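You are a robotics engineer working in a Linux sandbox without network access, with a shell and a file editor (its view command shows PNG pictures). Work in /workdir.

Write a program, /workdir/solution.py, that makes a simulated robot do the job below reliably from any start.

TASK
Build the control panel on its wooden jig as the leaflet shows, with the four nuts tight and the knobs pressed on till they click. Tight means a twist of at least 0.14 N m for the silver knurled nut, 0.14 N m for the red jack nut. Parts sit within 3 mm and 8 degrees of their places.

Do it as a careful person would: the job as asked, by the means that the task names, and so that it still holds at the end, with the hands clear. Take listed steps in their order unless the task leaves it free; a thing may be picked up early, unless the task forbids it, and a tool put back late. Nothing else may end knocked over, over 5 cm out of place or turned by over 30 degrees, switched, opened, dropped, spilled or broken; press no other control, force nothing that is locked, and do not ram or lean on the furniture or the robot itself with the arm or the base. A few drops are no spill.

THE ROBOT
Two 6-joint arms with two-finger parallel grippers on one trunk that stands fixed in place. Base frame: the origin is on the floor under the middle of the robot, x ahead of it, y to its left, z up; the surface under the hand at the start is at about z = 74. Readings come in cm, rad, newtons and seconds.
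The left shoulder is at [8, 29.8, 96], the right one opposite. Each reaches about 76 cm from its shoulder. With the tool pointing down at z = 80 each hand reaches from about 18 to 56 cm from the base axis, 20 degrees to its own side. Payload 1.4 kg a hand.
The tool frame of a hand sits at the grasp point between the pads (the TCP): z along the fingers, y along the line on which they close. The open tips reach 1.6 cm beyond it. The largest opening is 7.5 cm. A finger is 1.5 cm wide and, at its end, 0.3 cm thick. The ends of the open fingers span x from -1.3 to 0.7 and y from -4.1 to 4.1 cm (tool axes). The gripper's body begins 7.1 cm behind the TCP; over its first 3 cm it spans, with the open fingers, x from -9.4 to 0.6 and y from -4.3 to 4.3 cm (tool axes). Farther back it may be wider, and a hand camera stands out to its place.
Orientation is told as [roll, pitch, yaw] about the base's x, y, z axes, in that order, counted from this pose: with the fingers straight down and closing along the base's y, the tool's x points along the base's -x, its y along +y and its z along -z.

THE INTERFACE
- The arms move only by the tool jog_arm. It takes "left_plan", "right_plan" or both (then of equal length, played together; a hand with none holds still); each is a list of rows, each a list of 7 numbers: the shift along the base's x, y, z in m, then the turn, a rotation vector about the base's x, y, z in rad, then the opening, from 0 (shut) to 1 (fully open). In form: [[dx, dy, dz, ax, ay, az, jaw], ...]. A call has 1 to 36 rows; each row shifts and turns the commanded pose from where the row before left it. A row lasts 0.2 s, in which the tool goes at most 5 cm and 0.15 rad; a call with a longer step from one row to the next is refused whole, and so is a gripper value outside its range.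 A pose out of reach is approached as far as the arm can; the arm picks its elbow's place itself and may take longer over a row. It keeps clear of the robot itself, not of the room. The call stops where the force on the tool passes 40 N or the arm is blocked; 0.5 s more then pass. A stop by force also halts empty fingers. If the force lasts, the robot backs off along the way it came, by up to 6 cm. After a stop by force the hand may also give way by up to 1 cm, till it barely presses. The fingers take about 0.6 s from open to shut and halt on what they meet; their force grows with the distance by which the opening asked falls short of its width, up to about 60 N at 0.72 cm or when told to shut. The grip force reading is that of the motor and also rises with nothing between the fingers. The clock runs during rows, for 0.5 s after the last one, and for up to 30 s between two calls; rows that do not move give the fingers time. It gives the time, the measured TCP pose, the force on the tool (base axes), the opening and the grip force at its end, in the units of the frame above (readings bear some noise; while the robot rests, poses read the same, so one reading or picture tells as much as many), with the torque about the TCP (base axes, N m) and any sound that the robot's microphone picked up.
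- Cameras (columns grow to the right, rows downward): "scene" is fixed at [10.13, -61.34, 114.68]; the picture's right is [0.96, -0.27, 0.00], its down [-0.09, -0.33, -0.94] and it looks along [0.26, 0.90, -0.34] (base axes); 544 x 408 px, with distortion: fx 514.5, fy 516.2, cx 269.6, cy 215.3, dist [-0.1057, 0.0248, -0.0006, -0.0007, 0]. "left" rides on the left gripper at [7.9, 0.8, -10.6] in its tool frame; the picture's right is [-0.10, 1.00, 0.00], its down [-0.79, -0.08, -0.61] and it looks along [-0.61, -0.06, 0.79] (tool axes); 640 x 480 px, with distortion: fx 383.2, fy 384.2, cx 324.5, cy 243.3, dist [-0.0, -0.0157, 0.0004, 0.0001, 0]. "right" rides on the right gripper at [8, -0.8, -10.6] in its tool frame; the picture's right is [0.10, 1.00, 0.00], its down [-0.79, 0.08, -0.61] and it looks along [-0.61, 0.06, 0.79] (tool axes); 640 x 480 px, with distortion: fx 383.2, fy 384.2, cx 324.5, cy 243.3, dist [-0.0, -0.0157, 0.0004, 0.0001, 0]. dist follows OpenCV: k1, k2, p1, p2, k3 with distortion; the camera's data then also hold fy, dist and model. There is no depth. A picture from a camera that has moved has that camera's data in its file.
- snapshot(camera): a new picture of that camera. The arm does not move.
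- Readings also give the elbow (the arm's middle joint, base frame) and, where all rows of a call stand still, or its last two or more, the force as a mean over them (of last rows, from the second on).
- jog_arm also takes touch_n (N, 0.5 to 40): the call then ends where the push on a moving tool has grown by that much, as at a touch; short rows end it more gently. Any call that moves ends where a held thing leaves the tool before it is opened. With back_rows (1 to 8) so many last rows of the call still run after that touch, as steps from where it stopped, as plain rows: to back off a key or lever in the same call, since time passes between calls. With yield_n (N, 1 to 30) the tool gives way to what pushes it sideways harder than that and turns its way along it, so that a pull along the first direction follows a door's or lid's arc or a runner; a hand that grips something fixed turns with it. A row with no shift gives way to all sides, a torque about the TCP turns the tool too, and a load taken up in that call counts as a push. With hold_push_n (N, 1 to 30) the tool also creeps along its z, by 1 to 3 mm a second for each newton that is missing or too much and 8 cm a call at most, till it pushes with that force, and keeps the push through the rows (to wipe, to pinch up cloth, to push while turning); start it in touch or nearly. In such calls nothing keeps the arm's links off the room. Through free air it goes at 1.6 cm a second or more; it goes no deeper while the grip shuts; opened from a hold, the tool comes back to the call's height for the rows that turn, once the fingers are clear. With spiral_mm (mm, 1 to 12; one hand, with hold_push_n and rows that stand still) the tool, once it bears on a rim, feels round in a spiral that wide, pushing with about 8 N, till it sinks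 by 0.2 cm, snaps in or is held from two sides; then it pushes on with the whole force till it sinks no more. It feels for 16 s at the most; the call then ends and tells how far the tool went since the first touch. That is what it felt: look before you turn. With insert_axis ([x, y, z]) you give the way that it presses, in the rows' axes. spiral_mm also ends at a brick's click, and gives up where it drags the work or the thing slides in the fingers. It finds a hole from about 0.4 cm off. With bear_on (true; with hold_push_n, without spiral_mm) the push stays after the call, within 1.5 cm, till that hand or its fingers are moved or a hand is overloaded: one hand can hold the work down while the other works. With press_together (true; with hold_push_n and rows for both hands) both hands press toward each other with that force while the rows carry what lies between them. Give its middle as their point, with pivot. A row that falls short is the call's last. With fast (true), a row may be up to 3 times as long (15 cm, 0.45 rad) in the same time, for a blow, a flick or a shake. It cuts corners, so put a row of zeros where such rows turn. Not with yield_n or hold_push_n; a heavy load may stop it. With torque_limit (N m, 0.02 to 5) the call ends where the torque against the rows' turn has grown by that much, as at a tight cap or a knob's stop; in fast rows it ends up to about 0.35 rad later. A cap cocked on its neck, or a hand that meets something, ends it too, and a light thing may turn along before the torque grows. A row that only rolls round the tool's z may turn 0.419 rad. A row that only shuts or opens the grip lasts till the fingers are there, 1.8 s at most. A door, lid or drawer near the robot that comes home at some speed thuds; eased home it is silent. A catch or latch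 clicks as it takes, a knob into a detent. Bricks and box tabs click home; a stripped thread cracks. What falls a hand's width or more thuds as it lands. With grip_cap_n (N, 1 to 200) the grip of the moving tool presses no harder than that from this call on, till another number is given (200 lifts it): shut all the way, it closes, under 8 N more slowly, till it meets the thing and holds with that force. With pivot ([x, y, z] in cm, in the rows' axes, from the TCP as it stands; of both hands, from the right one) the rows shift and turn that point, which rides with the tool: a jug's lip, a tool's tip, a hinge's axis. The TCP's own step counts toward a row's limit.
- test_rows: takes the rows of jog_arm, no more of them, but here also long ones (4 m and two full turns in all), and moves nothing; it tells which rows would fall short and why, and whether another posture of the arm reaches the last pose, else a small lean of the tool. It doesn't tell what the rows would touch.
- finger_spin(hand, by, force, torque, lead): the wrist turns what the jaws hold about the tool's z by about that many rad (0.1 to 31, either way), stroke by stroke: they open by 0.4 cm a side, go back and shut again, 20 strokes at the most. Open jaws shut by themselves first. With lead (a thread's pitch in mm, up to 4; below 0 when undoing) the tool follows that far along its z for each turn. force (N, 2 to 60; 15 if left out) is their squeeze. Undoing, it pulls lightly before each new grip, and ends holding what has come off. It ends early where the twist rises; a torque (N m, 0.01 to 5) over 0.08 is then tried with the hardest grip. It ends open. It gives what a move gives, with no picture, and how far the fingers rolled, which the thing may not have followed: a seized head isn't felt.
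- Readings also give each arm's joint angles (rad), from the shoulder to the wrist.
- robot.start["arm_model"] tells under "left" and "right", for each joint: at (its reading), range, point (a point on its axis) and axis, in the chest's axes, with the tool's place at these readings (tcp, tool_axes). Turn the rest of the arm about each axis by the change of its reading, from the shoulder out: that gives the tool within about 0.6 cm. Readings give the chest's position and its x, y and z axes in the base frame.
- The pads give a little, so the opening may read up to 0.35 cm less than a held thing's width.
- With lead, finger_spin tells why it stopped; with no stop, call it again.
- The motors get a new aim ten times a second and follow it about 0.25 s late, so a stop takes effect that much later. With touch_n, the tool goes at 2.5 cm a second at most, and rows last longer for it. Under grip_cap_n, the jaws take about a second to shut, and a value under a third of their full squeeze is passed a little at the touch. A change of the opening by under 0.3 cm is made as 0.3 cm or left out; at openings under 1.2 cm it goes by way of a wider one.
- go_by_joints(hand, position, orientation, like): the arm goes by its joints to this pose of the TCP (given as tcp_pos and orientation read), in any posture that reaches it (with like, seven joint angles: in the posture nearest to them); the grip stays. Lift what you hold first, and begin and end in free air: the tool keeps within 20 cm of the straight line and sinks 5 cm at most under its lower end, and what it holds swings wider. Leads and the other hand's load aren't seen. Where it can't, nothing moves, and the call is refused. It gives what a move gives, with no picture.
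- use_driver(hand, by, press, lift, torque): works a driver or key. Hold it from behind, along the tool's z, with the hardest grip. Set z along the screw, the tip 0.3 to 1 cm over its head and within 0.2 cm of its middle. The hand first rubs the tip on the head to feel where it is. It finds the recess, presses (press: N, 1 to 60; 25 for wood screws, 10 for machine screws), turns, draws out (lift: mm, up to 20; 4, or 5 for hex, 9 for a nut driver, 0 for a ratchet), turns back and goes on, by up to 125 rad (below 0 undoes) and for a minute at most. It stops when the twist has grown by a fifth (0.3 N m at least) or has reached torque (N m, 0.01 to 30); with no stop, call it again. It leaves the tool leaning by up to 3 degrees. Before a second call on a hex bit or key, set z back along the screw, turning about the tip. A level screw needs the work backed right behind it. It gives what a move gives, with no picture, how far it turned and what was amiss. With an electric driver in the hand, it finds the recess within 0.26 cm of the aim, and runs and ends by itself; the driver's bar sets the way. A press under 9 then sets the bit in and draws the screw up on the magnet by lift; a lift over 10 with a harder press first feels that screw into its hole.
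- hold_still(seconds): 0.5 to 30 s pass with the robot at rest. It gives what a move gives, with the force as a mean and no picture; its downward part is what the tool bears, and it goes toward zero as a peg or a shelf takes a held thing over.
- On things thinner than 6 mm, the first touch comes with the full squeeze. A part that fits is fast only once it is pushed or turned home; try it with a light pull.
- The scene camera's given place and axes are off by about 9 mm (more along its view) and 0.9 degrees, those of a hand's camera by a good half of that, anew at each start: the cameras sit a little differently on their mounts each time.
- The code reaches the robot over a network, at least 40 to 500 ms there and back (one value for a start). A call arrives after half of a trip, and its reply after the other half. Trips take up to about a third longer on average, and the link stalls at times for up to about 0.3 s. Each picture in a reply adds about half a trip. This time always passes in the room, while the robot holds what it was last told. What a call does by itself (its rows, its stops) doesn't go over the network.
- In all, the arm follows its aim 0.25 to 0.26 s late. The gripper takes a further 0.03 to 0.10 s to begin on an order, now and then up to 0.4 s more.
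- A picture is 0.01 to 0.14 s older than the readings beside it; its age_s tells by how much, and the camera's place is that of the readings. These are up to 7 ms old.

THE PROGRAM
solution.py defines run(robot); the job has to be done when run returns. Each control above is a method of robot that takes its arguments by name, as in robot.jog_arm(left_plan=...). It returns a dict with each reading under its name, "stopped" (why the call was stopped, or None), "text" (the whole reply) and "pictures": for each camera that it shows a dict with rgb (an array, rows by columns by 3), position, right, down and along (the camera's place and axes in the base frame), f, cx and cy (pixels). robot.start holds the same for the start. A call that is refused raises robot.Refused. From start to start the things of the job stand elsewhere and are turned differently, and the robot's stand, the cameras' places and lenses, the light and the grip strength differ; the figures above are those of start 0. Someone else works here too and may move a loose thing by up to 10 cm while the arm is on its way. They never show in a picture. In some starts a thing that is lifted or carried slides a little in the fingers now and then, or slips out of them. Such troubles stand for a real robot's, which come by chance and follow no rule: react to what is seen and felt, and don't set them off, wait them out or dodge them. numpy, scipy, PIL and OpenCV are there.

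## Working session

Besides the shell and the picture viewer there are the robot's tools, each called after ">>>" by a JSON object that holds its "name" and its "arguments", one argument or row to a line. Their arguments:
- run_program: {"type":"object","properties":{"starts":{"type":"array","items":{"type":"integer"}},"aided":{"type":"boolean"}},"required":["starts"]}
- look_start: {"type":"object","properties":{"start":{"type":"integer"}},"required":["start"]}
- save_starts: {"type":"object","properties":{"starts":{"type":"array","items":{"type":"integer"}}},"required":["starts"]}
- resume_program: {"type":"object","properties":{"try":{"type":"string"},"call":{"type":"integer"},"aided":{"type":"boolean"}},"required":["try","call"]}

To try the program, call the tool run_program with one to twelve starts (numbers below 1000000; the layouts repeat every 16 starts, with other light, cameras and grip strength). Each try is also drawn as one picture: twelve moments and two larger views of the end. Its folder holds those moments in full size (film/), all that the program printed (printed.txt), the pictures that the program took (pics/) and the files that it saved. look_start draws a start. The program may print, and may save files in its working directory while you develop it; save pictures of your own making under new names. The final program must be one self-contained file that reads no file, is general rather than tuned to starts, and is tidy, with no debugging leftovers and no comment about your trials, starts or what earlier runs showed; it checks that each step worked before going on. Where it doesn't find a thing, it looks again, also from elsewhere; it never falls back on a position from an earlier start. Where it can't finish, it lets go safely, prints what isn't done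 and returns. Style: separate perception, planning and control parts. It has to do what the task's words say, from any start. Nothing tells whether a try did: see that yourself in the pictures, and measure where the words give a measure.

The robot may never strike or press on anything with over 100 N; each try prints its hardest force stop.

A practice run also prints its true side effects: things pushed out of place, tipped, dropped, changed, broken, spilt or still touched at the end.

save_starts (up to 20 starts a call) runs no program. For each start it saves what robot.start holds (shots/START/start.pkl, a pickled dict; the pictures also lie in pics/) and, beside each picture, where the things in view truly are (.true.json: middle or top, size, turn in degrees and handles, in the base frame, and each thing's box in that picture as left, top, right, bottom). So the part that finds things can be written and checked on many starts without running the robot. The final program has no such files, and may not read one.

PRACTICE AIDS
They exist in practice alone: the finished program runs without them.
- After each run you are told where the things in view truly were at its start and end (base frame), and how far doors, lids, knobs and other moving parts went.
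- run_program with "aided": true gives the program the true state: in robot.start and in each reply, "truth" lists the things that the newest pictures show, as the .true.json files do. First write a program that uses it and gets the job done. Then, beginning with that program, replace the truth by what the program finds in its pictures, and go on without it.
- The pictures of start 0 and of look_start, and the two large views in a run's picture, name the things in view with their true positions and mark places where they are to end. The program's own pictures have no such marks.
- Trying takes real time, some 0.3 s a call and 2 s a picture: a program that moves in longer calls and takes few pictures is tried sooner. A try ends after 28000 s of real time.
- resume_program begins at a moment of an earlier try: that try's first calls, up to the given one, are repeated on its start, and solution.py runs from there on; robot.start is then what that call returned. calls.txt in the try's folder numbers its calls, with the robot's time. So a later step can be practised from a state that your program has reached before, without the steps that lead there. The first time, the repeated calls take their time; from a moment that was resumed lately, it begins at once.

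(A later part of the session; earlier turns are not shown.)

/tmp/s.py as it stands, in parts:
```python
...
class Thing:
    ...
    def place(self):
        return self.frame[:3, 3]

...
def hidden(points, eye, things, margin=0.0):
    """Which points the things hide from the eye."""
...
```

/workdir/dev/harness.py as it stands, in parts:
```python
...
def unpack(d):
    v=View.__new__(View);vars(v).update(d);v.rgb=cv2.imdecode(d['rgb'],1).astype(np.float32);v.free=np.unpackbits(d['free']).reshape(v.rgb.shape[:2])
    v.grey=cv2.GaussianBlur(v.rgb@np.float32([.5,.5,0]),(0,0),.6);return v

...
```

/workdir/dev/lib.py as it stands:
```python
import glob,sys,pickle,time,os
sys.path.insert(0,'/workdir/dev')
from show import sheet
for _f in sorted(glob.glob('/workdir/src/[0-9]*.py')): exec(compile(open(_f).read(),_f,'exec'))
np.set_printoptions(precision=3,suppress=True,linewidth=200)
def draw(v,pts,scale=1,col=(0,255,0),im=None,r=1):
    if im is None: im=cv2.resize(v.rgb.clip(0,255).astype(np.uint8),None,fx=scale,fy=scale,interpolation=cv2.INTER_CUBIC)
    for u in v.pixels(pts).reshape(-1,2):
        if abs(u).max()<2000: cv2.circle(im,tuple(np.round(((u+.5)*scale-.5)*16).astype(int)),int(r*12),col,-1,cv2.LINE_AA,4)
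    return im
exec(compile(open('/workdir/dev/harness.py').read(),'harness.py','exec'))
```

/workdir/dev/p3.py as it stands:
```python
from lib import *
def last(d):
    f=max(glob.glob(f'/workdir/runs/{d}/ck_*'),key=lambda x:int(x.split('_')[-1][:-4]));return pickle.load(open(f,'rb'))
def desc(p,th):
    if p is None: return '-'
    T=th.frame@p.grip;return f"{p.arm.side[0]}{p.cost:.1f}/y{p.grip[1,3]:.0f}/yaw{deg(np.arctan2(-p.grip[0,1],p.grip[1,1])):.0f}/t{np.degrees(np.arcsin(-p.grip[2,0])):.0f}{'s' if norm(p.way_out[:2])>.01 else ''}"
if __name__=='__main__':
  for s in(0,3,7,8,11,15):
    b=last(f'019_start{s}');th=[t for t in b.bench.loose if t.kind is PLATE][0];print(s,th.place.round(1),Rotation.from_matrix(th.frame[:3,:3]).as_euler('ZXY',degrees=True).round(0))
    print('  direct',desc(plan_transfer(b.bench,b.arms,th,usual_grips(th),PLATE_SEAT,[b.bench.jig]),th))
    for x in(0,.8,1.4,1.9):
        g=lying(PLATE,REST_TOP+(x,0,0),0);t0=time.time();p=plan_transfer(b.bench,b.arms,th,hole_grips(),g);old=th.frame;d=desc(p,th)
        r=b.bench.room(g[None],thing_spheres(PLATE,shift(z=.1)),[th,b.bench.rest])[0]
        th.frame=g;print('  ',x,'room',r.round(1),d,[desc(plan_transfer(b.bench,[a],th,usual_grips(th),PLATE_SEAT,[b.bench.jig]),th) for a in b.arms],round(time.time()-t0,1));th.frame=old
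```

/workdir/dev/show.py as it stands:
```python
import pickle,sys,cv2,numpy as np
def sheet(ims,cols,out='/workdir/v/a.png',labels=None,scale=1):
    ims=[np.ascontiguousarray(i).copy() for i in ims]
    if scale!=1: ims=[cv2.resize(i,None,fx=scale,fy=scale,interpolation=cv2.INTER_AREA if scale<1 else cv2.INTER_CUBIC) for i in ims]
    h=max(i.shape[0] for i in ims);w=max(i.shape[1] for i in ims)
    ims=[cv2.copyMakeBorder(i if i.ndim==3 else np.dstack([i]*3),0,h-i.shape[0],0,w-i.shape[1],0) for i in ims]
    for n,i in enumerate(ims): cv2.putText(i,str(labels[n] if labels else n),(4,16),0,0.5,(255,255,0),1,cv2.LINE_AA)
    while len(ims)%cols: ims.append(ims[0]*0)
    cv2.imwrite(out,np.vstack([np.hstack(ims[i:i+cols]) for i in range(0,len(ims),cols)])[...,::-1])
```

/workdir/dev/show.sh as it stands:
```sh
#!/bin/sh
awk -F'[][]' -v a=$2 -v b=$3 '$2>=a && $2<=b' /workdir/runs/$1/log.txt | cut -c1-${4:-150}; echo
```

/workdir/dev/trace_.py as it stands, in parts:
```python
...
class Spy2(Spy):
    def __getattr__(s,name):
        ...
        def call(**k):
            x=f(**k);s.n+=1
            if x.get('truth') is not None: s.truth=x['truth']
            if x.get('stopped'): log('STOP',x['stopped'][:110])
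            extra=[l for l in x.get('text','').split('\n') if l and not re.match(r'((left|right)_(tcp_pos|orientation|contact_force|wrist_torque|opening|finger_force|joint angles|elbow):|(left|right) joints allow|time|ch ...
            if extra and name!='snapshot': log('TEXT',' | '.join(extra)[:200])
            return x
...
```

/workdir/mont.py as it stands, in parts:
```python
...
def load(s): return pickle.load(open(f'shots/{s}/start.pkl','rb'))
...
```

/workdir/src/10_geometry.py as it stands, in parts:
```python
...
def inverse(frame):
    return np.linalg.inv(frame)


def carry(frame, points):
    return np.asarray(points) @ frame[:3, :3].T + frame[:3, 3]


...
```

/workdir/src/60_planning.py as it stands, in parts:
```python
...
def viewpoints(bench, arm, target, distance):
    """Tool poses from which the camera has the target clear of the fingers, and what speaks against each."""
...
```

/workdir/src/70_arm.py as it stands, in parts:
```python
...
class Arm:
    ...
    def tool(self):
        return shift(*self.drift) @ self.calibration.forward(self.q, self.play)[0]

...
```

>>> {"name": "run_program", "arguments": {
  "starts": [115,119,123],
  "aided": true
}}

```text
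start 115: the program ran to its end; ended at 1599 s after 781 calls; force stops 0; side effects: none; picture: runs/029_start115/film.png
truly, at the start (base frame, cm): large volume potentiometer middle [52.7, 6.1, 75.8], turned 16.0 degrees; large volume potentiometer middle [33.6, 7.1, 75.8], turned -55.0 degrees; blue tone potentiometer middle [58.9, -7.8, 75.8], turned 53.0 degrees; black jack socket middle [47.4, -23.5, 75.0], turned -172.0 degrees; tapered control panel middle [35.9, -14.7, 74.7], turned -85.0 degrees; silver knurled nut middle [28.7, 0.8, 74.4], turned -7.0 degrees; silver knurled nut middle [27.8, -22.6, 74.4], turned 11.0 degrees; silver knurled nut middle [52.3, -6.4, 74.4], turned -44.0 degrees; red jack nut middle [33.8, -1.7, 74.4], turned -20.0 degrees; black skirted knob middle [51.3, -1.2, 74.9], turned -22.0 degrees; black skirted knob middle [28.1, -27.9, 74.9], turned -126.0 degrees; black skirted knob middle [47.7, -30.2, 74.9], turned -158.0 degrees; steel pole piece middle [37.0, -38.0, 75.8], turned -90.0 degrees; steel pole piece middle [41.0, -38.0, 75.8], turned -90.0 degrees; steel pole piece middle [45.0, -38.0, 75.8], turned -90.0 degrees; steel pole piece middle [37.0, -42.0, 75.8], turned -90.0 degrees
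truly, at the end (base frame, cm): large volume potentiometer middle [43.4, -7.8, 77.7], turned -92.0 degrees; large volume potentiometer middle [43.3, -3.4, 77.7], turned -92.0 degrees; blue tone potentiometer middle [43.5, -12.2, 77.7], turned -92.0 degrees; black jack socket middle [43.4, -16.6, 76.9], turned -93.0 degrees; tapered control panel middle [44.0, -10.1, 77.4], turned -89.0 degrees; silver knurled nut middle [44.1, -12.2, 77.9], turned -52.0 degrees; silver knurled nut middle [44.0, -7.9, 77.9], turned 8.0 degrees; red jack nut middle [44.1, -16.7, 77.9], turned -38.0 degrees; black skirted knob middle [44.0, -7.9, 79.4], turned -32.0 degrees; black skirted knob middle [43.9, -3.4, 79.4], turned 154.0 degrees; black skirted knob middle [44.1, -12.2, 79.4], turned -128.0 degrees; steel pole piece middle [37.0, -42.0, 75.8], turned -90.0 degrees; steel pole piece middle [37.0, -38.0, 75.8], turned -90.0 degrees; steel pole piece middle [41.0, -42.0, 75.8], turned -90.0 degrees; steel pole piece middle [41.0, -38.0, 75.8], turned -90.0 degrees; green pickup base middle [31.3, -55.5, 76.2], turned -90.0 degrees
Mishap: the fingers missed the plate
Mishap: the fingers missed the plate
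Mishap: stopped in row 3 (right hand): the held thing left the tool; the commanded pose is now the measured one
done 781

start 119: the program ran to its end; ended at 1770 s after 848 calls; force stops 0; side effects: none; picture: runs/029_start119/film.png
truly, at the start (base frame, cm): large volume potentiometer middle [55.5, 1.6, 75.8], turned -78.0 degrees; large volume potentiometer middle [33.8, 3.6, 75.8], turned -1.0 degrees; blue tone potentiometer middle [42.6, 4.0, 75.8], turned -148.0 degrees; black jack socket middle [53.2, 6.9, 75.0], turned 156.0 degrees; tapered control panel middle [32.0, -11.7, 74.1], turned -91.0 degrees; silver knurled nut middle [41.4, -22.6, 74.4], turned 117.0 degrees; silver knurled nut middle [50.3, -20.5, 74.4], turned -100.0 degrees; silver knurled nut middle [42.9, -31.1, 74.4], turned 58.0 degrees; red jack nut middle [49.3, -2.0, 74.4], turned 128.0 degrees; black skirted knob middle [34.3, 9.7, 74.9], turned -175.0 degrees; black skirted knob middle [49.3, -28.0, 74.9], turned -122.0 degrees; black skirted knob middle [43.8, -16.3, 74.9], turned 175.0 degrees; steel pole piece middle [32.0, -38.0, 75.8], turned -90.0 degrees; steel pole piece middle [36.0, -38.0, 75.8], turned -90.0 degrees; steel pole piece middle [40.0, -38.0, 75.8], turned -90.0 degrees; steel pole piece middle [44.0, -38.0, 75.8], turned -90.0 degrees
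truly, at the end (base frame, cm): large volume potentiometer middle [38.4, -7.8, 77.7], turned -91.0 degrees; large volume potentiometer middle [38.4, -3.4, 77.7], turned -91.0 degrees; blue tone potentiometer middle [38.4, -12.2, 77.7], turned -92.0 degrees; black jack socket middle [38.4, -16.6, 76.9], turned -93.0 degrees; tapered control panel middle [39.0, -10.1, 77.4], turned -90.0 degrees; silver knurled nut middle [39.0, -7.8, 77.9], turned 9.0 degrees; silver knurled nut middle [39.0, -12.2, 77.9], turned 113.0 degrees; red jack nut middle [39.0, -16.7, 77.9], turned -118.0 degrees; black skirted knob middle [38.9, -3.5, 79.4], turned -86.0 degrees; black skirted knob middle [39.0, -12.2, 79.4], turned -165.0 degrees; steel pole piece middle [32.0, -42.0, 75.8], turned -90.0 degrees; steel pole piece middle [32.0, -38.0, 75.8], turned -90.0 degrees; steel pole piece middle [36.0, -42.0, 75.8], turned -90.0 degrees; steel pole piece middle [36.0, -38.0, 75.8], turned -90.0 degrees; steel pole piece middle [40.0, -42.0, 75.8], turned -90.0 degrees; steel pole piece middle [40.0, -38.0, 75.8], turned -90.0 degrees
Mishap: stopped in row 5 (left hand): the held thing left the tool; the commanded pose is now the measured one
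Mishap: stopped in row 20 (left hand): the held thing left the tool; the commanded pose is now the measured one
Mishap: stopped in row 5 (right hand): the held thing left the tool; the commanded pose is now the measured one
Mishap: the nut isn't on its thread
done 848

start 123: the program ran to its end; ended at 1719 s after 835 calls; force stops 0; side effects: none; picture: runs/029_start123/film.png
truly, at the start (base frame, cm): large volume potentiometer middle [45.3, 1.7, 75.8], turned -101.0 degrees; large volume potentiometer middle [27.7, 5.2, 75.8], turned 166.0 degrees; blue tone potentiometer middle [35.4, 2.3, 75.8], turned 124.0 degrees; black jack socket middle [37.2, 7.7, 75.0], turned -98.0 degrees; tapered control panel middle [24.6, -10.2, 75.1], turned -94.0 degrees; silver knurled nut middle [42.2, -22.6, 74.4], turned -146.0 degrees; silver knurled nut middle [41.5, -12.4, 74.4], turned -39.0 degrees; red jack nut middle [25.5, -16.9, 74.4], turned 146.0 degrees; black skirted knob middle [34.3, -28.6, 74.9], turned 142.0 degrees; black skirted knob middle [24.0, -24.6, 74.9], turned -109.0 degrees; black skirted knob middle [44.1, -32.5, 74.9], turned -117.0 degrees; steel pole piece middle [31.0, -38.0, 75.8], turned -90.0 degrees; steel pole piece middle [35.0, -38.0, 75.8], turned -90.0 degrees; steel pole piece middle [39.0, -38.0, 75.8], turned -90.0 degrees; steel pole piece middle [31.0, -42.0, 75.8], turned -90.0 degrees; steel pole piece middle [35.0, -42.0, 75.8], turned -90.0 degrees
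truly, at the end (base frame, cm): large volume potentiometer middle [33.4, -3.4, 77.7], turned -92.0 degrees; blue tone potentiometer middle [33.4, -12.2, 77.7], turned -92.0 degrees; black jack socket middle [33.4, -16.6, 76.9], turned -93.0 degrees; tapered control panel middle [34.0, -10.0, 77.4], turned -90.0 degrees; silver knurled nut middle [33.9, -3.4, 77.9], turned -97.0 degrees; silver knurled nut middle [34.0, -12.2, 77.9], turned 170.0 degrees; red jack nut middle [34.0, -16.6, 77.9], turned 79.0 degrees; black skirted knob middle [34.0, -12.2, 79.4], turned 162.0 degrees; black skirted knob middle [33.9, -3.4, 79.4], turned -139.0 degrees; black skirted knob middle [34.0, -7.9, 79.4], turned -98.0 degrees; steel pole piece middle [27.0, -42.0, 75.8], turned -90.0 degrees; steel pole piece middle [27.0, -38.0, 75.8], turned -90.0 degrees; steel pole piece middle [31.0, -42.0, 75.8], turned -90.0 degrees; steel pole piece middle [31.0, -38.0, 75.8], turned -90.0 degrees; steel pole piece middle [35.0, -42.0, 75.8], turned -90.0 degrees; short spreader middle [36.0, 35.8, 76.4], turned 0.0 degrees
Mishap: the silver nut is no longer where it was
Mishap: the silver nut is no longer where it was
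Mishap: the silver nut is no longer where it was
Mishap: the silver nut is no longer where it was
Mishap: no silver nut is to be seen
done 835
```

```bash
cd /workdir; grep -h 'out of reach' runs/029*/log.txt | cut -c1-200; for s in 115 119 123; do echo == $s; grep -n 'MISHAP' runs/029_start$s/log.txt; done; cat dev/rep.py
```

```text
== 115
65:[178] MISHAP the fingers missed the plate
78:[219] MISHAP the fingers missed the plate
161:[382] MISHAP stopped in row 3 (right hand): the held thing left the tool; the commanded pose is now the measured one
== 119
30:[122] MISHAP stopped in row 5 (left hand): the held thing left the tool; the commanded pose is now the measured one
85:[243] MISHAP stopped in row 20 (left hand): the held thing left the tool; the commanded pose is now the measured one
171:[413] MISHAP stopped in row 5 (right hand): the held thing left the tool; the commanded pose is now the measured one
296:[643] MISHAP the nut isn't on its thread
== 123
184:[395] MISHAP the silver nut is no longer where it was
192:[434] MISHAP the silver nut is no longer where it was
200:[471] MISHAP the silver nut is no longer where it was
208:[510] MISHAP the silver nut is no longer where it was
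213:[553] MISHAP no silver nut is to be seen
# compact report of a batch of runs: python rep.py 023
import sys,glob,re
for d in sorted(glob.glob(f'/workdir/runs/{sys.argv[1]}_*'),key=lambda d:int(d.split('start')[1])):
    try: L=open(d+'/log.txt').read().split('\n')
    except Exception: print(d.split('_')[-1],open(d+'/printed.txt').read()[-600:].replace('\n',' | '));continue
    n=int(d.split('start')[1]);P=[l for l in open(d+'/printed.txt').read().split('\n') if l and not l.startswith('Mishap')]
    step=0;ev=[];rounds={};lo={}
    for l in L:
        if ' STEP ' in l: step=int(l.split()[2])
        if 'MISHAP' in l: ev.append(f's{step}'+l.replace(' MISHAP','')[:75])
        if ' relay ' in l: ev.append(f's{step}R')
        if ' round ' in l: rounds[step]=rounds.get(step,0)+1
        m=re.search(r'(again|held|seated) (\d\.\d\d)',l)
        if m: lo[m[1][0]]=min(lo.get(m[1][0],(9,)),(float(m[2]),l.split(']')[0][1:]))
    print(n,f'L{n%16}',P[-1][:70] if P else '','rounds',rounds,'low',' '.join(f'{k}{v[0]}@{v[1]}' for k,v in lo.items()),'|',' '.join(ev))
```

```bash
cd /workdir; dev/show.sh 029_start119 112 124;dev/show.sh 029_start119 225 245; dev/show.sh 029_start119 400 415; dev/show.sh 029_start119 625 650; dev/show.sh 029_start123 385 600 190; dev/show.sh 029_start115 165 280 170
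```

```text
[114]  down (-0.03 -0.05 0.05) F(-3 2 2) M0.01 o2.24
[115] TEXT left_mean force: [-0.6, 0.5, 0.31] | right_mean force: [0.37, 0.14, -0.21]
[116] pick volume potentiometer (2.0 20.0 -2.5) left cost 1.0 yaw -30 tilt 15 out(0.0 0.0 4.5)
[118]  again 0.85 (-0.09 -0.12 0.02) jig 1 err(0.0 0.1 0.0)0
[120]  down (0.02 0.05 0.12) F(-1 0 0) M0.01 o3.57
[121] TEXT left_mean force: [-0.27, 0.02, 0.86] | right_mean force: [0.28, -0.24, 0.03]
[121]  shut F(-0 -0 2) M-0.04 o2.28
[122] STOP stopped in row 5 (left hand): the held thing left the tool; the commanded pose is now the measured one
[122] MISHAP stopped in row 5 (left hand): the held thing left the tool; the commanded pose is now the measured one
[123] TEXT left_mean force: [0.08, -0.05, -0.32] | right_mean force: [-0.16, -0.1, 0.12]

[229]   load z-0.70 (-0.02 -0.03 0.04)(-0 -0 0) F(-0 0 2) M0.01 o1.87
[230] TEXT left_mean force: [0.17, -0.11, 0.05] | right_mean force: [0.02, 0.1, 0.91]
[232]  seated 0.85 (0.02 -0.03 0.06)(0 -0 -0) jig 1 err(-0.1 -0.0 0.1)-0
[232] STEP 4 cpu 43
[232] relay plate (-6.1 -1.7 -2.3) left cost 3.0 yaw 179 tilt -18 out(0.0 0.0 4.5)
[236]  again 0.90 (-0.02 0.00 -0.01) jig 1 err(-0.0 0.0 -0.0)0
[239]  down (-0.09 0.12 0.05) F(0 1 1) M-0.01 o4.18
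[240] TEXT left_mean force: [0.02, -0.3, 1.52] | right_mean force: [0.41, 0.12, -0.04]
[240]  shut F(1 -0 1) M0.00 o3.30
[242]  held 0.88/0.00 (-0.05 -0.00 -0.00)(0 -1 -0) jig 1 (0.06 0.07 -0.06) err(-0.0 -0.0 -0.0)0
[243] STOP stopped in row 20 (left hand): the held thing left the tool; the commanded pose is now the measured one
[243] MISHAP stopped in row 20 (left hand): the held thing left the tool; the commanded pose is now the measured one
[244] TEXT left_mean force: [-0.55, 1.26, 0.05] | right_mean force: [-0.85, 0.23, -0.23]

[400] STOP stopped in row 10 (right hand): the torque grew by the amount asked; the commanded pose is now the measured on
[400]   stroke 0.49/1.20 F(0 1 1) M0.00 o1.63
[401] TEXT left_mean force: [0.38, 0.07, 0.22] | right_mean force: [0.66, 1.06, -0.11]
[405]  seated 0.75 (0.03 -0.02 -0.08)(1 1 -0) jig 1 err(-0.1 -0.0 -0.1)
[405] STEP 6 cpu 66
[405] pick silver nut (12.2 -10.5 -2.5) right cost 0.8 yaw 10 tilt 5 out(0.0 0.0 4.5)
[407]  again 0.79 (-0.00 -0.09 0.01) jig 0 err(-0.1 -0.1 0.0)
[411]  down (0.14 0.07 0.17) F(-2 -1 0) M0.02 o2.75
[412] TEXT left_mean force: [0.14, -0.07, 0.09] | right_mean force: [0.12, -0.03, 0.0]
[412]  shut F(0 1 0) M0.00 o1.63
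[413] STOP stopped in row 5 (right hand): the held thing left the tool; the commanded pose is now the measured one
[413] MISHAP stopped in row 5 (right hand): the held thing left the tool; the commanded pose is now the measured one
[414] TEXT left_mean force: [-0.26, -0.05, 0.14] | right_mean force: [-0.28, 0.14, -0.2]

[625] TEXT left_mean force: [0.27, -0.16, 0.3] | right_mean force: [0.79, 0.36, -0.34]
[628] TEXT left_mean force: [-0.06, -0.05, -0.06] | right_mean force: [-0.27, -0.32, 0.03]
[629]   stroke 3.31/3.32 F(-1 0 1) M0.05 o1.67
[630] TEXT left_mean force: [0.09, -0.08, -0.1] | right_mean force: [-0.3, -0.44, 0.24]
[632] TEXT left_mean force: [-0.11, 0.13, 0.11] | right_mean force: [-0.4, -0.48, -0.05]
[633]   stroke 3.31/3.32 F(1 0 1) M0.01 o1.63
[634] TEXT left_mean force: [0.31, 0.29, -0.05] | right_mean force: [-0.99, -0.41, 0.65]
[637] TEXT left_mean force: [-0.33, 0.17, -0.14] | right_mean force: [-0.43, -0.5, 0.53]
[638] STOP stopped in row 7 (right hand): the torque grew by the amount asked; the commanded pose is now the measured one
[638]   stroke 0.73/3.32 F(2 1 1) M0.01 o1.63
[639] TEXT left_mean force: [0.09, 0.11, -0.03] | right_mean force: [0.05, 0.25, -0.51]
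[642] TEXT left_mean force: [0.13, 0.04, 0.11] | right_mean force: [-0.93, -0.92, 0.11]
[642]  shut F(-0 -1 -0) M0.00 o0.44
[643] TEXT left_mean force: [-0.15, 0.0, 0.54] | right_mean force: [-0.74, -1.23, -0.09]
[643]  shut F(-1 -2 -0) M0.02 o0.44
[643] MISHAP the nut isn't on its thread
[644] TEXT left_mean force: [0.02, 0.1, -0.05] | right_mean force: [0.29, 0.12, -0.27]
[647]  seated 0.95 (0.08 -0.04 -0.22)(1 1 -0) jig 1 err(-0.0 -0.0 -0.2)
[649]  seated 0.95 (0.08 -0.03 -0.22)(-0 1 -0) jig 1 err(-0.0 -0.0 -0.2)

[385] TEXT left_mean force: [-0.02, -0.2, 0.19] | right_mean force: [-0.26, -0.12, 0.12]
[386] STOP stopped in row 3 (right hand): the torque grew by the amount asked; the commanded pose is now the measured one
[386]   stroke 0.05/1.20 F(-0 1 2) M-0.02 o1.68
[387] TEXT left_mean force: [-0.29, 0.3, -0.03] | right_mean force: [-0.01, 0.11, 0.36]
[391]  seated 0.69 (0.03 -0.02 -0.06)(1 0 0) jig 1 err(-0.1 0.1 -0.1)
[391] STEP 7 cpu 49
[391] relay silver nut (-16.0 15.6 -2.5) right cost 2.2 yaw -0 tilt -25 out(0.0 0.0 4.5)
[393]  again 0.07 (-0.08 -0.05 -0.00) jig 0 err(-17.0 9.0 -3.5)
[395]  again 0.00 (0.00 0.00 0.00) jig 0 err(-16.9 9.1 -3.5)
[395] MISHAP the silver nut is no longer where it was
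[398]  seated 0.17 (-0.06 -0.12 -0.15)(1 -1 0) jig 1 err(-0.2 -4.4 -0.1)
[400]  seated 0.18 (-0.05 -0.13 -0.15)(2 -1 -0) jig 1 err(-0.1 -4.4 -0.2)
[402]  seated 0.14 (-0.04 0.04 0.34)(-1 -0 -0) jig 1 err(-0.1 -4.3 0.3)
[429] survey sil(-16 15) red(-8 -7) kno(11 -23) kno(1 -19) kno(-9 -15)
[429] relay silver nut (-16.0 15.5 -2.5) right cost 2.3 yaw -0 tilt -25 out(0.0 0.0 4.5)
[432]  again 0.08 (-0.08 -0.02 -0.00) jig 0 err(-0.1 -0.0 -0.0)
[434]  again 0.00 (0.00 0.00 0.00) jig 0 err(0.0 -0.0 -0.0)
[434] MISHAP the silver nut is no longer where it was
[437]  seated 0.21 (-0.10 -0.08 -0.17)(1 -1 -0) jig 1 err(-0.2 -4.4 -0.2)
[439]  seated 0.18 (-0.09 -0.08 -0.16)(1 -1 -0) jig 1 err(-0.2 -4.4 -0.2)
[441]  seated 0.20 (-0.06 -0.12 -0.16)(1 -1 0) jig 1 err(-0.2 -4.4 -0.2)
[466] survey red(-8 -7) kno(11 -23) kno(1 -19) kno(-9 -15) sil(-16 16)
[466] pick silver nut (-16.0 15.5 -2.5) right cost 2.5 yaw -0 tilt -25 out(0.0 0.0 4.5)
[469]  again 0.07 (-0.06 -0.24 -0.00) jig 0 err(-0.1 -0.2 -0.0)
[471]  again 0.00 (0.00 0.00 0.00) jig 0 err(-0.0 0.0 -0.0)
[471] MISHAP the silver nut is no longer where it was
[474]  seated 0.18 (-0.08 -0.09 -0.14)(1 -1 -0) jig 1 err(-0.2 -4.4 -0.1)
[476]  seated 0.20 (-0.06 -0.12 -0.17)(1 -1 0) jig 1 err(-0.2 -4.4 -0.2)
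[478]  seated 0.16 (0.00 0.04 0.34)(-1 0 0) jig 1 err(-0.1 -4.3 0.3)
[505] survey sil(-16 16) kno(11 -22) red(-8 -7) kno(1 -19) kno(-9 -15)
[505] pick silver nut (-16.0 15.5 -2.5) right cost 2.4 yaw 0 tilt -25 out(0.0 0.0 4.5)
[508]  again 0.07 (-0.04 -0.05 -0.00) jig 0 err(-17.0 8.9 -3.5)
[510]  again 0.00 (0.00 0.00 0.00) jig 0 err(-16.9 9.0 -3.5)
[510] MISHAP the silver nut is no longer where it was
[513]  seated 0.18 (-0.08 -0.10 -0.15)(1 -1 -0) jig 1 err(-0.2 -4.4 -0.1)
[515]  seated 0.18 (-0.03 -0.13 -0.17)(2 -0 -0) jig 1 err(-0.1 -4.4 -0.2)
[517]  seated 0.17 (-0.03 0.03 0.59)(-1 -0 0) jig 1 err(-0.1 -4.3 0.6)
[553] survey red(-8 -7) kno(-9 -15) kno(11 -23) kno(1 -19)
[553] MISHAP no silver nut is to be seen
[557]  seated 0.14 (0.01 -0.03 0.58)(0 0 0) jig 1 err(-0.1 -4.3 0.6)
[559]  seated 0.10 (0.03 0.01 0.04)(-0 0 -0) jig 1 err(-0.1 -4.3 0.0)
[561]  seated 0.20 (-0.06 -0.12 -0.16)(1 -1 0) jig 1 err(-0.2 -4.4 -0.2)
[586] survey sil(-16 15) kno(-9 -15) kno(11 -23) red(-8 -7) kno(1 -19)
[586] pick silver nut (-16.0 15.5 -2.5) right cost 2.4 yaw 10 tilt -25 out(2.1 0.4 4.5)
[589]  again 0.97 (-0.01 -0.03 -0.01) jig 0 err(-0.0 -0.0 -0.0)
[593]  down (0.02 -0.00 0.03) F(1 1 1) M-0.01 o2.90
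[594] TEXT left_mean force: [0.73, 0.5, 0.32] | right_mean force: [-0.3, -0.45, 0.22]
[594]  shut F(-1 -1 1) M-0.05 o1.67
[596]  held 0.91/0.00 (0.11 0.01 0.01)(-0 -0 0) jig 0 (0.00 0.00 0.00) err(-0.1 -0.0 -0.1)
[599]  held 0.75/0.00 (0.02 -0.01 0.02)(-0 0 0) jig 1 (-0.00 -0.03 0.04) err(0.0 -0.0 -0.1)

[168]   load z-0.70 (0.04 0.03 0.12)(-0 -0 0) F(0 -1 1) M0.00 o1.86
[169] TEXT left_mean force: [0.41, 0.26, -0.06] | right_mean force: [1.07, -0.34, 1.84]
[171]  seated 0.86 (-0.03 -0.03 0.13)(0 -0 -0) jig 1 err(-0.1 -0.0 0.2)-0
[171] STEP 4 cpu 26
[171] relay plate (-7.2 -4.6 -1.7) right cost 1.5 yaw 5 tilt 3 out(0.0 0.0 4.5)
[173]  again 0.95 (0.03 -0.02 -0.06) jig 1 err(0.0 0.0 -0.1)0
[175]  down (-0.01 -0.04 0.01) F(1 0 0) M0.01 o4.15
[176] TEXT left_mean force: [0.36, 0.08, -0.18] | right_mean force: [0.44, 0.06, 0.69]
[176]  shut F(2 0 1) M0.01 o0.00
[177] TEXT left_mean force: [0.21, -0.13, 0.28] | right_mean force: [1.31, 0.34, 0.74]
[177]  shut F(1 -0 1) M0.02 o0.00
[178] TEXT left_mean force: [0.19, 0.24, -0.04] | right_mean force: [0.48, 0.25, 0.25]
[178] MISHAP the fingers missed the plate
[181]  seated 0.23 (0.04 -0.04 0.60)(-0 -0 -0) jig 1 err(8.1 4.6 3.3)-5
[183]  seated 0.17 (-0.02 0.04 0.63)(-0 -0 0) jig 1 err(8.1 4.6 3.3)-5
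[185]  seated 0.16 (-0.07 -0.01 0.25)(1 -0 -0) jig 1 err(8.0 4.6 2.9)-5
[211] survey pla(-7 -5) sil(-15 -13) sil(9 4) sil(-14 11) red(-9 8) kno(-15 -18) kno(5 -20) kno(8 9)
[211] relay plate (-7.2 -4.6 -1.7) right cost 1.6 yaw 5 tilt 3 out(0.0 0.0 4.5)
[214]  again 0.93 (0.04 -0.02 -0.05) jig 1 err(0.0 -0.1 -0.1)0
[216]  down (0.07 0.01 0.00) F(-0 0 0) M-0.01 o4.12
[217] TEXT left_mean force: [0.6, 0.08, -0.03] | right_mean force: [0.12, -0.45, 2.19]
[217]  shut F(-1 -0 1) M-0.01 o0.00
[218] TEXT left_mean force: [0.3, 0.11, 0.08] | right_mean force: [-1.02, -0.6, 1.8]
[218]  shut F(-0 0 2) M0.00 o0.00
[219] TEXT left_mean force: [0.55, 0.19, 0.35] | right_mean force: [0.52, 0.22, 2.09]
[219] MISHAP the fingers missed the plate
[222]  seated 0.16 (-0.02 -0.00 0.46)(-2 -0 0) jig 1 err(8.0 5.3 3.3)-3
[224]  seated 0.14 (-0.05 -0.03 0.08)(1 0 0) jig 1 err(7.9 5.3 2.9)-3
[226]  seated 0.18 (-0.08 -0.02 -0.06)(2 -0 -1) jig 1 err(7.9 5.3 2.7)-4
[251] survey pla(-7 -5) sil(9 4) sil(-14 11) sil(-15 -13) red(-9 8) kno(-15 -18) kno(5 -20) kno(8 9)
[251] relay plate (-7.0 -5.2 -1.7) right cost 1.9 yaw 4 tilt 3 out(0.0 0.0 4.5)
[254]  again 0.97 (0.02 -0.02 -0.07) jig 1 err(0.1 0.0 0.0)1
[258]  down (0.03 0.12 0.05) F(-0 -0 -0) M-0.01 o4.09
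[259] TEXT left_mean force: [0.26, 0.0, 0.07] | right_mean force: [-0.26, -0.15, 0.12]
[259]  shut F(-1 -0 -1) M0.00 o3.29
[261]  held 0.81/0.00 (0.04 0.01 0.02)(-0 1 -0) jig 1 (-0.03 -0.05 -0.05) err(0.0 -0.0 -0.1)1
[263]  held 0.80/0.00 (0.01 -0.01 -0.00)(0 -0 0) jig 1 (-0.01 0.02 0.05) err(0.0 -0.0 0.0)-0
[267]  down (-0.02 -0.01 0.09) F(-0 -0 3) M-0.01 o3.29
[268] TEXT left_mean force: [0.64, 0.17, 0.29] | right_mean force: [-0.63, -0.2, 0.24]
[269] pick plate (-10.3 0.0 -1.3) right cost 1.3 yaw 90 tilt 0 out(0.0 0.0 4.5)
[271]  again 0.95 (-0.02 0.07 -0.08) jig 1 err(-0.0 -0.0 -0.1)0
[271] pick plate (-10.3 0.1 -1.4) right cost 1.1 yaw 90 tilt 0 out(0.0 0.0 4.5)
[273]  again 0.92 (0.00 0.01 -0.02) jig 1 err(-0.0 -0.0 -0.1)0
[277]  down (0.03 -0.07 0.09) F(-1 -0 0) M-0.02 o4.80
[278] TEXT left_mean force: [0.29, 0.26, -0.32] | right_mean force: [0.3, -0.06, 0.19]
[278]  shut F(1 1 0) M-0.03 o3.56
[280]  held 0.78/0.00 (-0.00 -0.05 0.01)(0 0 -0) jig 1 (0.01 -0.06 -0.09) err(0.0 0.1 -0.2)-0
```

```bash
cd /workdir; sed -i 's/|elbow):/|elbow|mean force):/' dev/trace_.py; cat src/50_search.py src/45_parts.py; python - <<'E'
import sys;sys.path.insert(0,'dev')
from lib import *
ims=[]
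for n in('0393a','0395a','0434a','0589a'):
    d=pickle.load(open(f'runs/029_start123/{n}.pkl','rb'));v=unpack(d['view']);print(v.eye[:3,3],v.tool[:3,3])
    ims.append(draw(v,carry(d['frame'],arc((0,0),.85))))
sheet(ims,2)
E
```

```text
# ======================================================================================
# Perception: searching the table
# ======================================================================================

CELL = 0.1
GROUND = np.stack(np.meshgrid(np.arange(-21, 21, CELL), np.arange(-28, 28, CELL), [0], indexing="ij"), -1)[:, :, 0]
MAT = np.array([(x, y, TABLE) for x in range(-16, 17) for y in range(-19, 20) if abs(x) > 5 or abs(y) > 11])
SIGNATURES = {VOLUME: ((1.2, 1.4, 0.7), (0.435, 2.0, 0.3)), JACK: ((0.99, 1.4, 0.5), (0.465, 2.0, 0.25), (0.272, 2.0, 0.25)),
              SILVER_NUT: ((0.85, 0.8, 0.55), (0.467, 0.8, 0.45)), RED_NUT: ((1.05, 0.8, 0.55), (0.467, 0.8, 0.45)),
              KNOB: ((1.346, 0.05, 0.45), (0.711, 2.0, 0.55))}  # rings: radius, height, weight


class Overhead:
    """A view seen from straight above, level by level, as the way its edges run."""

    def __init__(self, view):
        self.view, self.levels = view, {}
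        self.image = np.log(cv2.GaussianBlur(view.rgb, (0, 0), 0.6) + 25)

    def level(self, height):
        """Cosine and sine of twice the edges' direction, faded out where there is no edge."""
        if height not in self.levels:
            pixels = self.view.pixels(GROUND + [0, 0, TABLE + height])
            image, seen = self.view.sample(self.image, pixels), self.view.sees(pixels)
            dy, dx = cv2.Sobel(image, -1, 1, 0), cv2.Sobel(image, -1, 0, 1)
            scale = seen / ((dx * dx + dy * dy).sum(-1) + 0.5)
            self.levels[height] = [(part.sum(-1) * scale).astype(np.float32) for part in (dx * dx - dy * dy, 2 * dx * dy)]
        return self.levels[height]

    def ring(self, radius, height):
        """For each cell, how clearly a ring shows around it, from -1 to 1."""
        span = int(radius / CELL) + 3
        x, y = np.mgrid[-span:span + 1, -span:span + 1] * CELL
        band, angle = np.exp(-0.5 * ((np.hypot(x, y) - radius) / 0.05) ** 2), 2 * np.arctan2(y, x)
        return sum(cv2.filter2D(part, -1, (band * wave / band.sum()).astype(np.float32))
                   for part, wave in zip(self.level(height), (np.cos(angle), np.sin(angle))))


def clearness(view, points, covers, around=1.0):
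    """How well the view shows things at these places, from 0 to 1."""
    eye = view.eye[:3, 3]
    seen = np.mean([view.sees(view.pixels(points + around * np.array(side))) for side in
                    ((1, 0, 0), (-1, 0, 0), (0, 1, 0), (0, -1, 0))], 0) ** 3
    away = norm(eye - points)
    steep = np.clip((eye[2] - points[:, 2]) / away, 0, 1)
    return seen * ~hidden(points, eye, covers, 0.2) * steep ** 3 * np.minimum(26 / away, 1) ** 2


def fused(views, maps, covers, height):
    """The mean of the views' maps, each counted by how well it shows the place."""
    coarse = GROUND[2::5, 2::5] + [0, 0, TABLE + height]
    weights = [cv2.resize(clearness(view, coarse.reshape(-1, 3), covers).reshape(coarse.shape[:2]),
                          GROUND.shape[1::-1]) for view in views]
    slop = np.ones((3, 3), np.uint8)
    return [sum(weight * cv2.dilate(one, slop) for weight, one in zip(weights, column)) / (sum(weights) + 0.15)
            for column in zip(*maps)]


def peaks(score, least, apart):
    """Cells at which the score is highest, best first."""
    score = score.copy()
    while score.max() > least:
        cell = np.unravel_index(score.argmax(), score.shape)
        yield cell
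        cv2.circle(score, (int(cell[1]), int(cell[0])), int(apart / CELL), 0, -1)


def tab_heading(kind, frame, views):
    """The heading at which the part's tab best explains the edges around it."""
    tab = FIXED_EDGES[kind][FIXED_EDGES[kind].groups == TAB_EDGE]
    yaws = np.radians(np.arange(0, 360, 5))
    turns = np.swapaxes(turn_about(2, yaws), 1, 2)
    points, directions = (tab.points @ turns).reshape(-1, 3), (tab.directions @ turns).reshape(-1, 3)
    edges, total, count = Edges(points, directions, np.full(len(points), ANY_STEP), None), 0, 8
    for view in views:
        eye = inverse(frame) @ view.eye
        pixels, normals = view.project(edges, eye)
        seen = view.sees(pixels) & ~kind.solids[0].blocks(points, eye[:3, 3], 0.05)
        strength = np.minimum(view.search(pixels, normals, edges.looks, 2)[1], 70)
        total, count = total + (strength * seen).reshape(len(yaws), -1).sum(1), count + seen.reshape(len(yaws), -1).sum(1)
    return wrap(heading(frame) + yaws[np.argmax(total / count)])


def tint(kind, frame, view):
    """How much redder and how much bluer than the mat a part's broadest face is, as logarithms."""
    face = arc((0, 0), (kind.rings[1][0] + 0.46) / 2, z=kind.rings[1][1])
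    face = face[~hidden(face, carry(inverse(frame), view.eye[:3, 3]), [Thing(kind)], -0.02)]
    mat = view.pixels(MAT)
    if view.sees(mat).sum() < 20 or not len(face):
        return np.zeros(2)
    colours = [np.median(view.sample(view.rgb, pixels[None])[0], 0) + 10
               for pixels in (view.pixels(carry(frame, face)), mat[view.sees(mat)])]
    red, green, blue = np.log(colours[0] / colours[1])
    return np.array([red - green, blue - red])


def clearest(views, points, covers, most):
    """The views that show these places best."""
    marks = np.array([clearness(view, points, covers).mean() for view in views])
    return [views[k] for k in np.argsort(-marks)[:most] if marks[k] > max(0.3 * marks.max(), 0.01)]


def measure_part(kind, place, views, covers, doubt=0.2):
    """Fits an upright part to each view. Gives its mean pose and the share of its edges that were found."""
    frame = upright(place)
    if kind.has_tab:
        frame = upright(place, tab_heading(kind, frame, views))
    information = spread(doubt, doubt, 0.02, 0.003, 0.003, 0.08 if kind.has_tab else 0.001)
    fits = [fit_part(kind, frame, [view], information, (4, 3, 2), covers) for view in views]
    trust = [fit.share() ** 4 * (3 if view.on_jig else 1) + 1e-6 for fit, view in zip(fits, views)]
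    values = np.average([fit.values for fit in fits], 0, trust) * [1, 1, 0, 0, 0, 1]
    return frame @ twist(values), np.mean([fit.share() for fit in fits])


def name_part(place, kinds, views, covers):
    """The part that stands at a place, if one does."""
    views = clearest(views, place[None] + [0, 0, 0.8], covers, 3)
    if not views:
        return None
    kind, frame, share = max(((kind, *measure_part(kind, place, views, covers)) for kind in kinds), key=lambda one: one[2])
    if share < 0.53:
        return None
    if kind is not KNOB:
        red, blue = np.mean([tint(kind, frame, view) for view in views], 0)
        if (kind is RED_NUT) != (red > 0.45):
            return None
        if kind is VOLUME and blue > 0.12:
            kind = TONE
    return Thing(kind, frame)


def measure_plate(frames, views, covers, reaches=(12, 7, 4, 3, 2)):
    """The best fit of the plate, begun from each of these poses."""
    return max((fit_part(PLATE, frame, views, spread(0.5, 0.5, 0.5, 0.12, 0.2, 0.08), reaches, covers) for frame in frames),
               key=Fit.share)


def find_plate(holes, views, covers):
    """The plate, from a map of where its holes may be."""
    holes = cv2.dilate(holes.astype(np.float32), np.ones((3, 3), np.uint8))
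    best, yaws = np.zeros(holes.shape), np.zeros(holes.shape)
    for yaw in np.radians(np.arange(-90, 90, 1.5)):
        offsets = carry(upright((0, 0, 0), yaw), PLATE_HOLES) / CELL
        row = sum(cv2.warpAffine(holes, np.array([[1, 0, -dy], [0, 1, -dx]]), holes.shape[::-1]) for dx, dy, _ in offsets) / 4
        yaws[row > best], best = yaw, np.maximum(row, best)
    fits = []
    for cell in islice(peaks(best, 0.2, 2.0), 4):
        place = GROUND[cell] + [0, 0, TABLE + 0.9]
        chosen = clearest(views, carry(upright(place, yaws[cell]), PLATE_HOLES), covers, 4)
        fits.append(measure_plate([upright(place, yaws[cell] + end) @ twist([0, 0, 0, 0, roll, 0])
                                   for end in (0, np.pi) for roll in (0, 0.3, -0.3)], chosen, covers))
        if fits[-1].share() > 0.9:
            break
    fit = max(fits, key=Fit.share, default=None)
    return Thing(PLATE, settled(PLATE, fit.frame)) if fit and fit.share() > 0.5 else None


def search_table(views, covers, with_plate):
    """The loose things that the views show."""
    maps = []
    for overhead in map(Overhead, views):
        maps.append([sum(weight * overhead.ring(radius, z) for radius, z, weight in rings) for rings in SIGNATURES.values()]
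                    + [overhead.ring(0.51, z) for z in (0.2, 0.8, 1.4) if with_plate])
    scores = np.array(fused(views, maps, covers, 0.8))
    plate = find_plate(scores[len(SIGNATURES):].max(0), views, covers) if with_plate else None
    found, scores = [plate] if plate else [], scores[:len(SIGNATURES)]
    for cell in peaks(scores.max(0), 0.2, 1.3):
        place, own = GROUND[cell] + [0, 0, TABLE], scores[:, cell[0], cell[1]]
        if all(thing.distance(place[None] + [0, 0, 0.3])[0] > 0.5 for thing in found + covers):
            part = name_part(place, [kind for kind, one in zip(SIGNATURES, own) if one > 0.6 * own.max()], views, covers + found)
            found += [part] if part else []
    return found


# ======================================================================================
# Perception: closer looks
# ======================================================================================

FAINT = 25.0  # the contrast that will do for an edge in the hand's shadow


def settled(kind, frame):
    """A measured pose, made exact if the thing rests flat on the table, and never sunk into it."""
    heights = carry(frame, [(x, y, 0) for x in (-1.8, 1.8) for y in (-7, 7)])[:, 2] if kind is PLATE else frame[2, 3:]
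    heights = heights - lying(kind, TABLE * UP, 0)[2, 3]
    if heights.max() < 0.3:
        return lying(kind, np.r_[frame[:2, 3], TABLE], heading(frame))
    return shift(z=max(0.0, -heights.min())) @ frame


def measure_again(thing, view, covers):
    """The best fit of a loose thing near where it was last seen."""
    if thing.kind is PLATE:
        information = spread(0.3, 0.3, 0.08, 0.02, 0.05, 0.04)
    else:
        information = spread(0.3, 0.3, 0.04, 0.003, 0.003, 0.06 if thing.kind.has_tab else 0.001)
    return max((fit_part(thing.kind, thing.frame, [view], information, reaches, covers, FAINT)
                for reaches in ((6, 4, 3, 2), (14, 8, 5, 3, 2))), key=Fit.share)


def measure_held(kind, held, view, covers):
    """The best fit of a thing between the fingers; the pads leave it free only in their own plane."""
    axes = np.kron(np.eye(2), turn_about(2, np.arctan2(-held[1, 0], held[1, 1])))

    def fit_from(start, doubt, reaches):
        information = spread(0.15 * doubt, 0.04, 0.06 * doubt, 0.01 + 0.03 * (kind is PLATE), 0.03 * doubt,
                             0.08 if kind.has_tab or kind is PLATE else 0.001)
        fits = [fit_part(kind, start @ upright((0, 0, 0), yaw), [view], axes @ information @ axes.T, reaches, covers, FAINT)
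                for yaw in ((0, -0.14, 0.14, -0.28, 0.28) if kind.has_tab else (0,))]
        marks = [fit.matched[fit.groups == TAB_EDGE].sum() - 0.55 * (fit.groups == TAB_EDGE).sum() for fit in fits]
        return fits[np.argmax(marks)] if max(marks) > max(marks[0], 0) + 4 else fits[0]

    unmoved = fit_from(view.tool @ held, 1, (5, 3, 2, 2))
    if unmoved.share() > 0.72:
        return unmoved
    slides = (0, 0.35, -0.35, 0.7, -0.7) + (1.1, -1.1, 1.5, -1.5) * (kind is PLATE)
    slid = max((fit_from(view.tool @ shift(x=x) @ held, 3, (10, 6, 3, 2, 2)) for x in slides), key=Fit.share)
    return slid if slid.share() > unmoved.share() + 0.12 else unmoved


def measure_seated(kind, seat, view, covers, heights=(0.0,)):
    """The best fit of a thing at its seat or, by one of these heights, above it."""
    information = spread(0.06, 0.06, 0.15, 0.03, 0.03, 0.05 if kind.has_tab or kind is PLATE else 0.001)
    return max((fit_part(kind, shift(z=z) @ seat, [view], information, (5, 3, 2, 2), covers) for z in heights), key=Fit.share)


# ======================================================================================
# Perception: the loose parts
# ======================================================================================

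FIRST_HOLE, FLANK, TAB_EDGE = 4, 10, 11


def fixed_edges(kind):
    """The edges of a part that don't depend on where it is seen from."""
    if kind is PLATE:
        body = kind.solids[0]
        wide, narrow = body.middle[1] + body.half[1], body.middle[1] - body.half[1]
        flare = np.arcsin(body.taper)
        head = arc((0, wide), body.radius + body.taper * body.half[1], -flare, np.pi + flare)
        tail = arc((0, narrow), body.radius - body.taper * body.half[1], np.pi + flare, 2 * np.pi - flare)
        lines = [(head, 30, 0), (tail, 24, 1), ([head[-1], tail[0]], 50, 2), ([tail[-1], head[0]], 50, 3)]
        lines += [(arc(hole, 0.51), 16, FIRST_HOLE + k) for k, hole in enumerate(PLATE_HOLES)]
    else:
        lines = [(arc((0, 0), radius, z=z), 36 if radius > 0.6 else 20, k) for k, (radius, z) in enumerate(kind.rings)]
    if kind.has_tab:
        lines += [([(-1.0, y, 0.31), (-2.05, y, 0.31)], 5, TAB_EDGE) for y in (0.8, -0.8)]
        for y in (-0.552, 0, 0.552):
            lines += [([(-1.7, y + s, 0.43), (-2.3, y + s, 0.43)], 3, TAB_EDGE) for s in (0.15, -0.15)]
            lines += [([(x, y - 0.07, 0.43), (x, y + 0.07, 0.43)], 2, TAB_EDGE) for x in (-1.645, -2.355)]
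    looks = {0: BRIGHT_RIGHT, 1: BRIGHT_LEFT} if kind is KNOB else {}
    return Edges.of([(line, count, looks.get(group, ANY_STEP), group) for line, count, group in lines])


ROUND_KINDS = (VOLUME, TONE, JACK, SILVER_NUT, RED_NUT, KNOB)
FIXED_EDGES = {kind: fixed_edges(kind) for kind in ROUND_KINDS + (PLATE,)}


def part_edges(kind, frame, eye, covers=()):
    """The edges of a part that can be seen from the eye."""
    local = carry(inverse(frame), eye)
    edges, flanks = FIXED_EDGES[kind], []
    for solid in kind.solids:
        if solid.half == (0, 0) and solid.high - solid.low > 0.35 and norm(local[:2]) > 2:
            swing = np.arccos(solid.radius / norm(local[:2]))
            for angle, look in zip(np.arctan2(local[1], local[0]) + np.array([swing, -swing]), (BRIGHT_RIGHT, BRIGHT_LEFT)):
                spot = solid.radius * np.cos(angle), solid.radius * np.sin(angle)
                flanks.append(([spot + (solid.low,), spot + (solid.high,)], 6, look if kind is KNOB else ANY_STEP, FLANK))
    if flanks:
        edges = Edges(*(np.concatenate(pair) for pair in zip(vars(edges).values(), vars(Edges.of(flanks)).values())))
    if kind is PLATE:
        outward = np.cross(edges.directions, UP) * np.where(edges.groups < FIRST_HOLE, 1, -1)[:, None]
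        side_shows = ((local - edges.points) * outward).sum(1) > 0
        edges = replace(edges, points=edges.points - np.outer(side_shows, UP) * PLATE_THICKNESS * 0.6)
    else:
        edges = edges[~hidden(edges.points, local, [Thing(kind)], margin=-0.02)]
    return edges[~hidden(carry(frame, edges.points), eye, covers, margin=0.05)]


def fit_part(kind, frame, views, information, reaches, covers=(), strong=40.0):
    """Fits a part's pose; the prior is on its shift and turn in its own frame."""
    return fit_edges(views, lambda view, now, _: part_edges(kind, now, view.eye[:3, 3], covers),
                     lambda six: frame @ twist(six), information, reaches, strong=strong)


[-18.145  13.48   17.42 ] [-15.364  15.515   3.884]
[-20.237  13.738  16.453] [-14.64   16.636   3.988]
[-20.13   13.547  16.359] [-14.505  16.546   3.929]
[-16.166  13.621  17.293] [-13.892  16.194   3.745]
```

View /workdir/v/a.png

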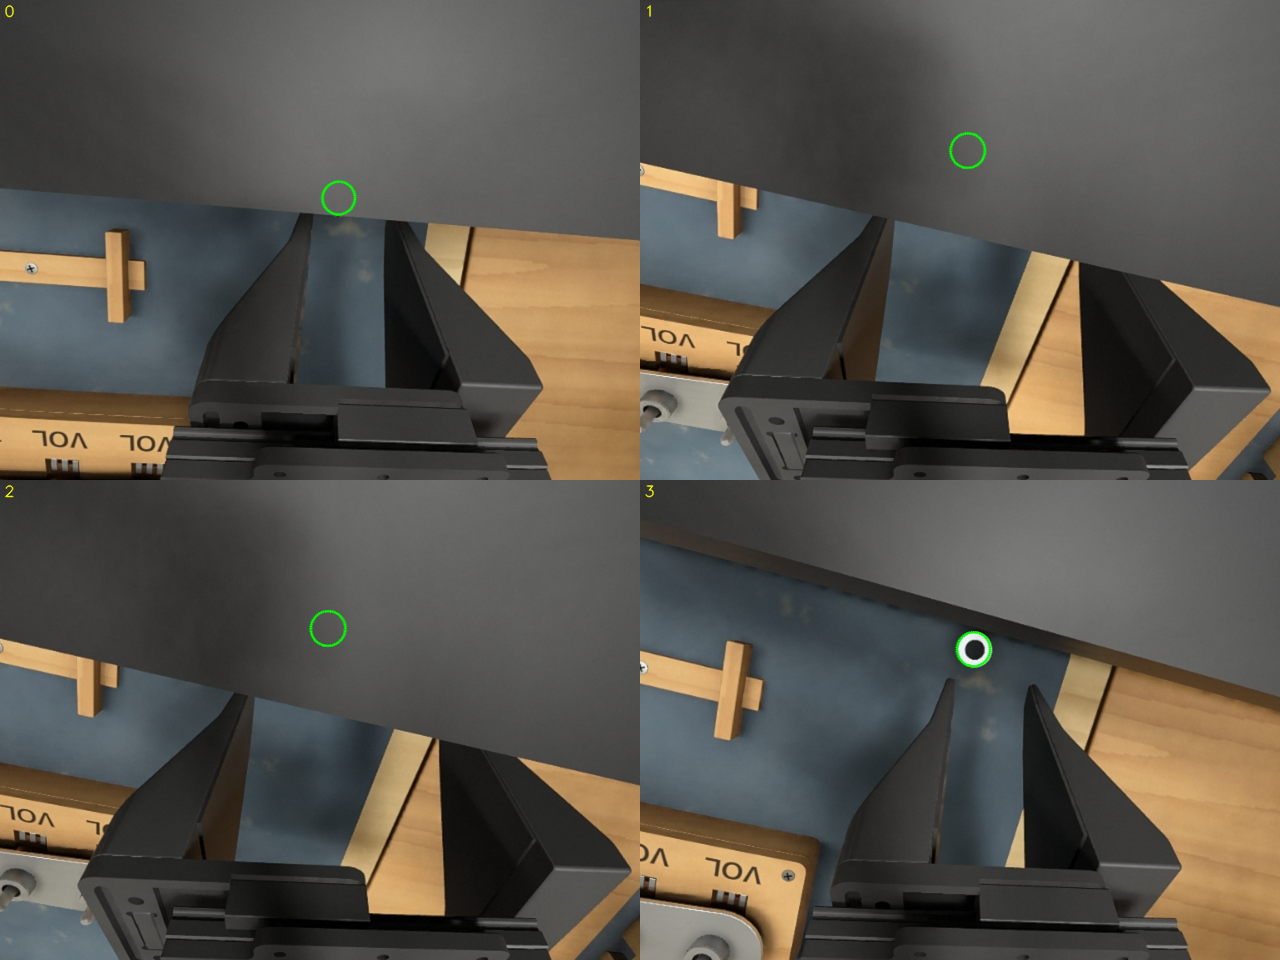

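```bash
cd /workdir; cat > dev/p5.py <<'E'
from p3 import *
b=pickle.load(open('/workdir/runs/029_start123/ck_391.pkl','rb'));be=b.bench
th=[t for t in be.loose if t.kind is SILVER_NUT][0];print(th.place,carry(inverse(be.shelf.frame),th.place))
for d in(17,19,21,23,25,28):
    for a in b.arms:
        T,c=viewpoints(be,a,th.place,d)
        if len(c):
            k=c.argmin();e=(T[k]@a.linkage.mount)[:3,3]
            print(d,a.side,len(c),c[k].round(2),e,hidden(th.place[None]+[[0,0,0],[-1.2,0,0]],e,[be.shelf]))
E
cd dev; python p5.py
```

```text
[-16.03  15.56  -2.5 ] [18.038  5.812 74.039]
19 left 3 5.32 [-20.292  15.56   16.001] [ True  True]
19 right 6 5.31 [-20.227  14.82   16.001] [ True  True]
21 left 1 5.32 [-20.741  15.56   17.949] [ True  True]
21 right 8 1.76 [-0.679 12.853 11.549] [False False]
23 left 5 1.28 [-2.104 18.015 15.617] [False False]
23 right 14 0.99 [-3.522 15.56  16.781] [False False]
25 left 13 0.73 [-4.491 17.594 19.563] [False False]
25 right 23 0.68 [-4.491 13.525 19.563] [False False]
28 left 115 0.52 [-17.121  21.745  24.765] [False False]
28 right 124 0.5 [-17.121   9.374  24.765] [False False]
```

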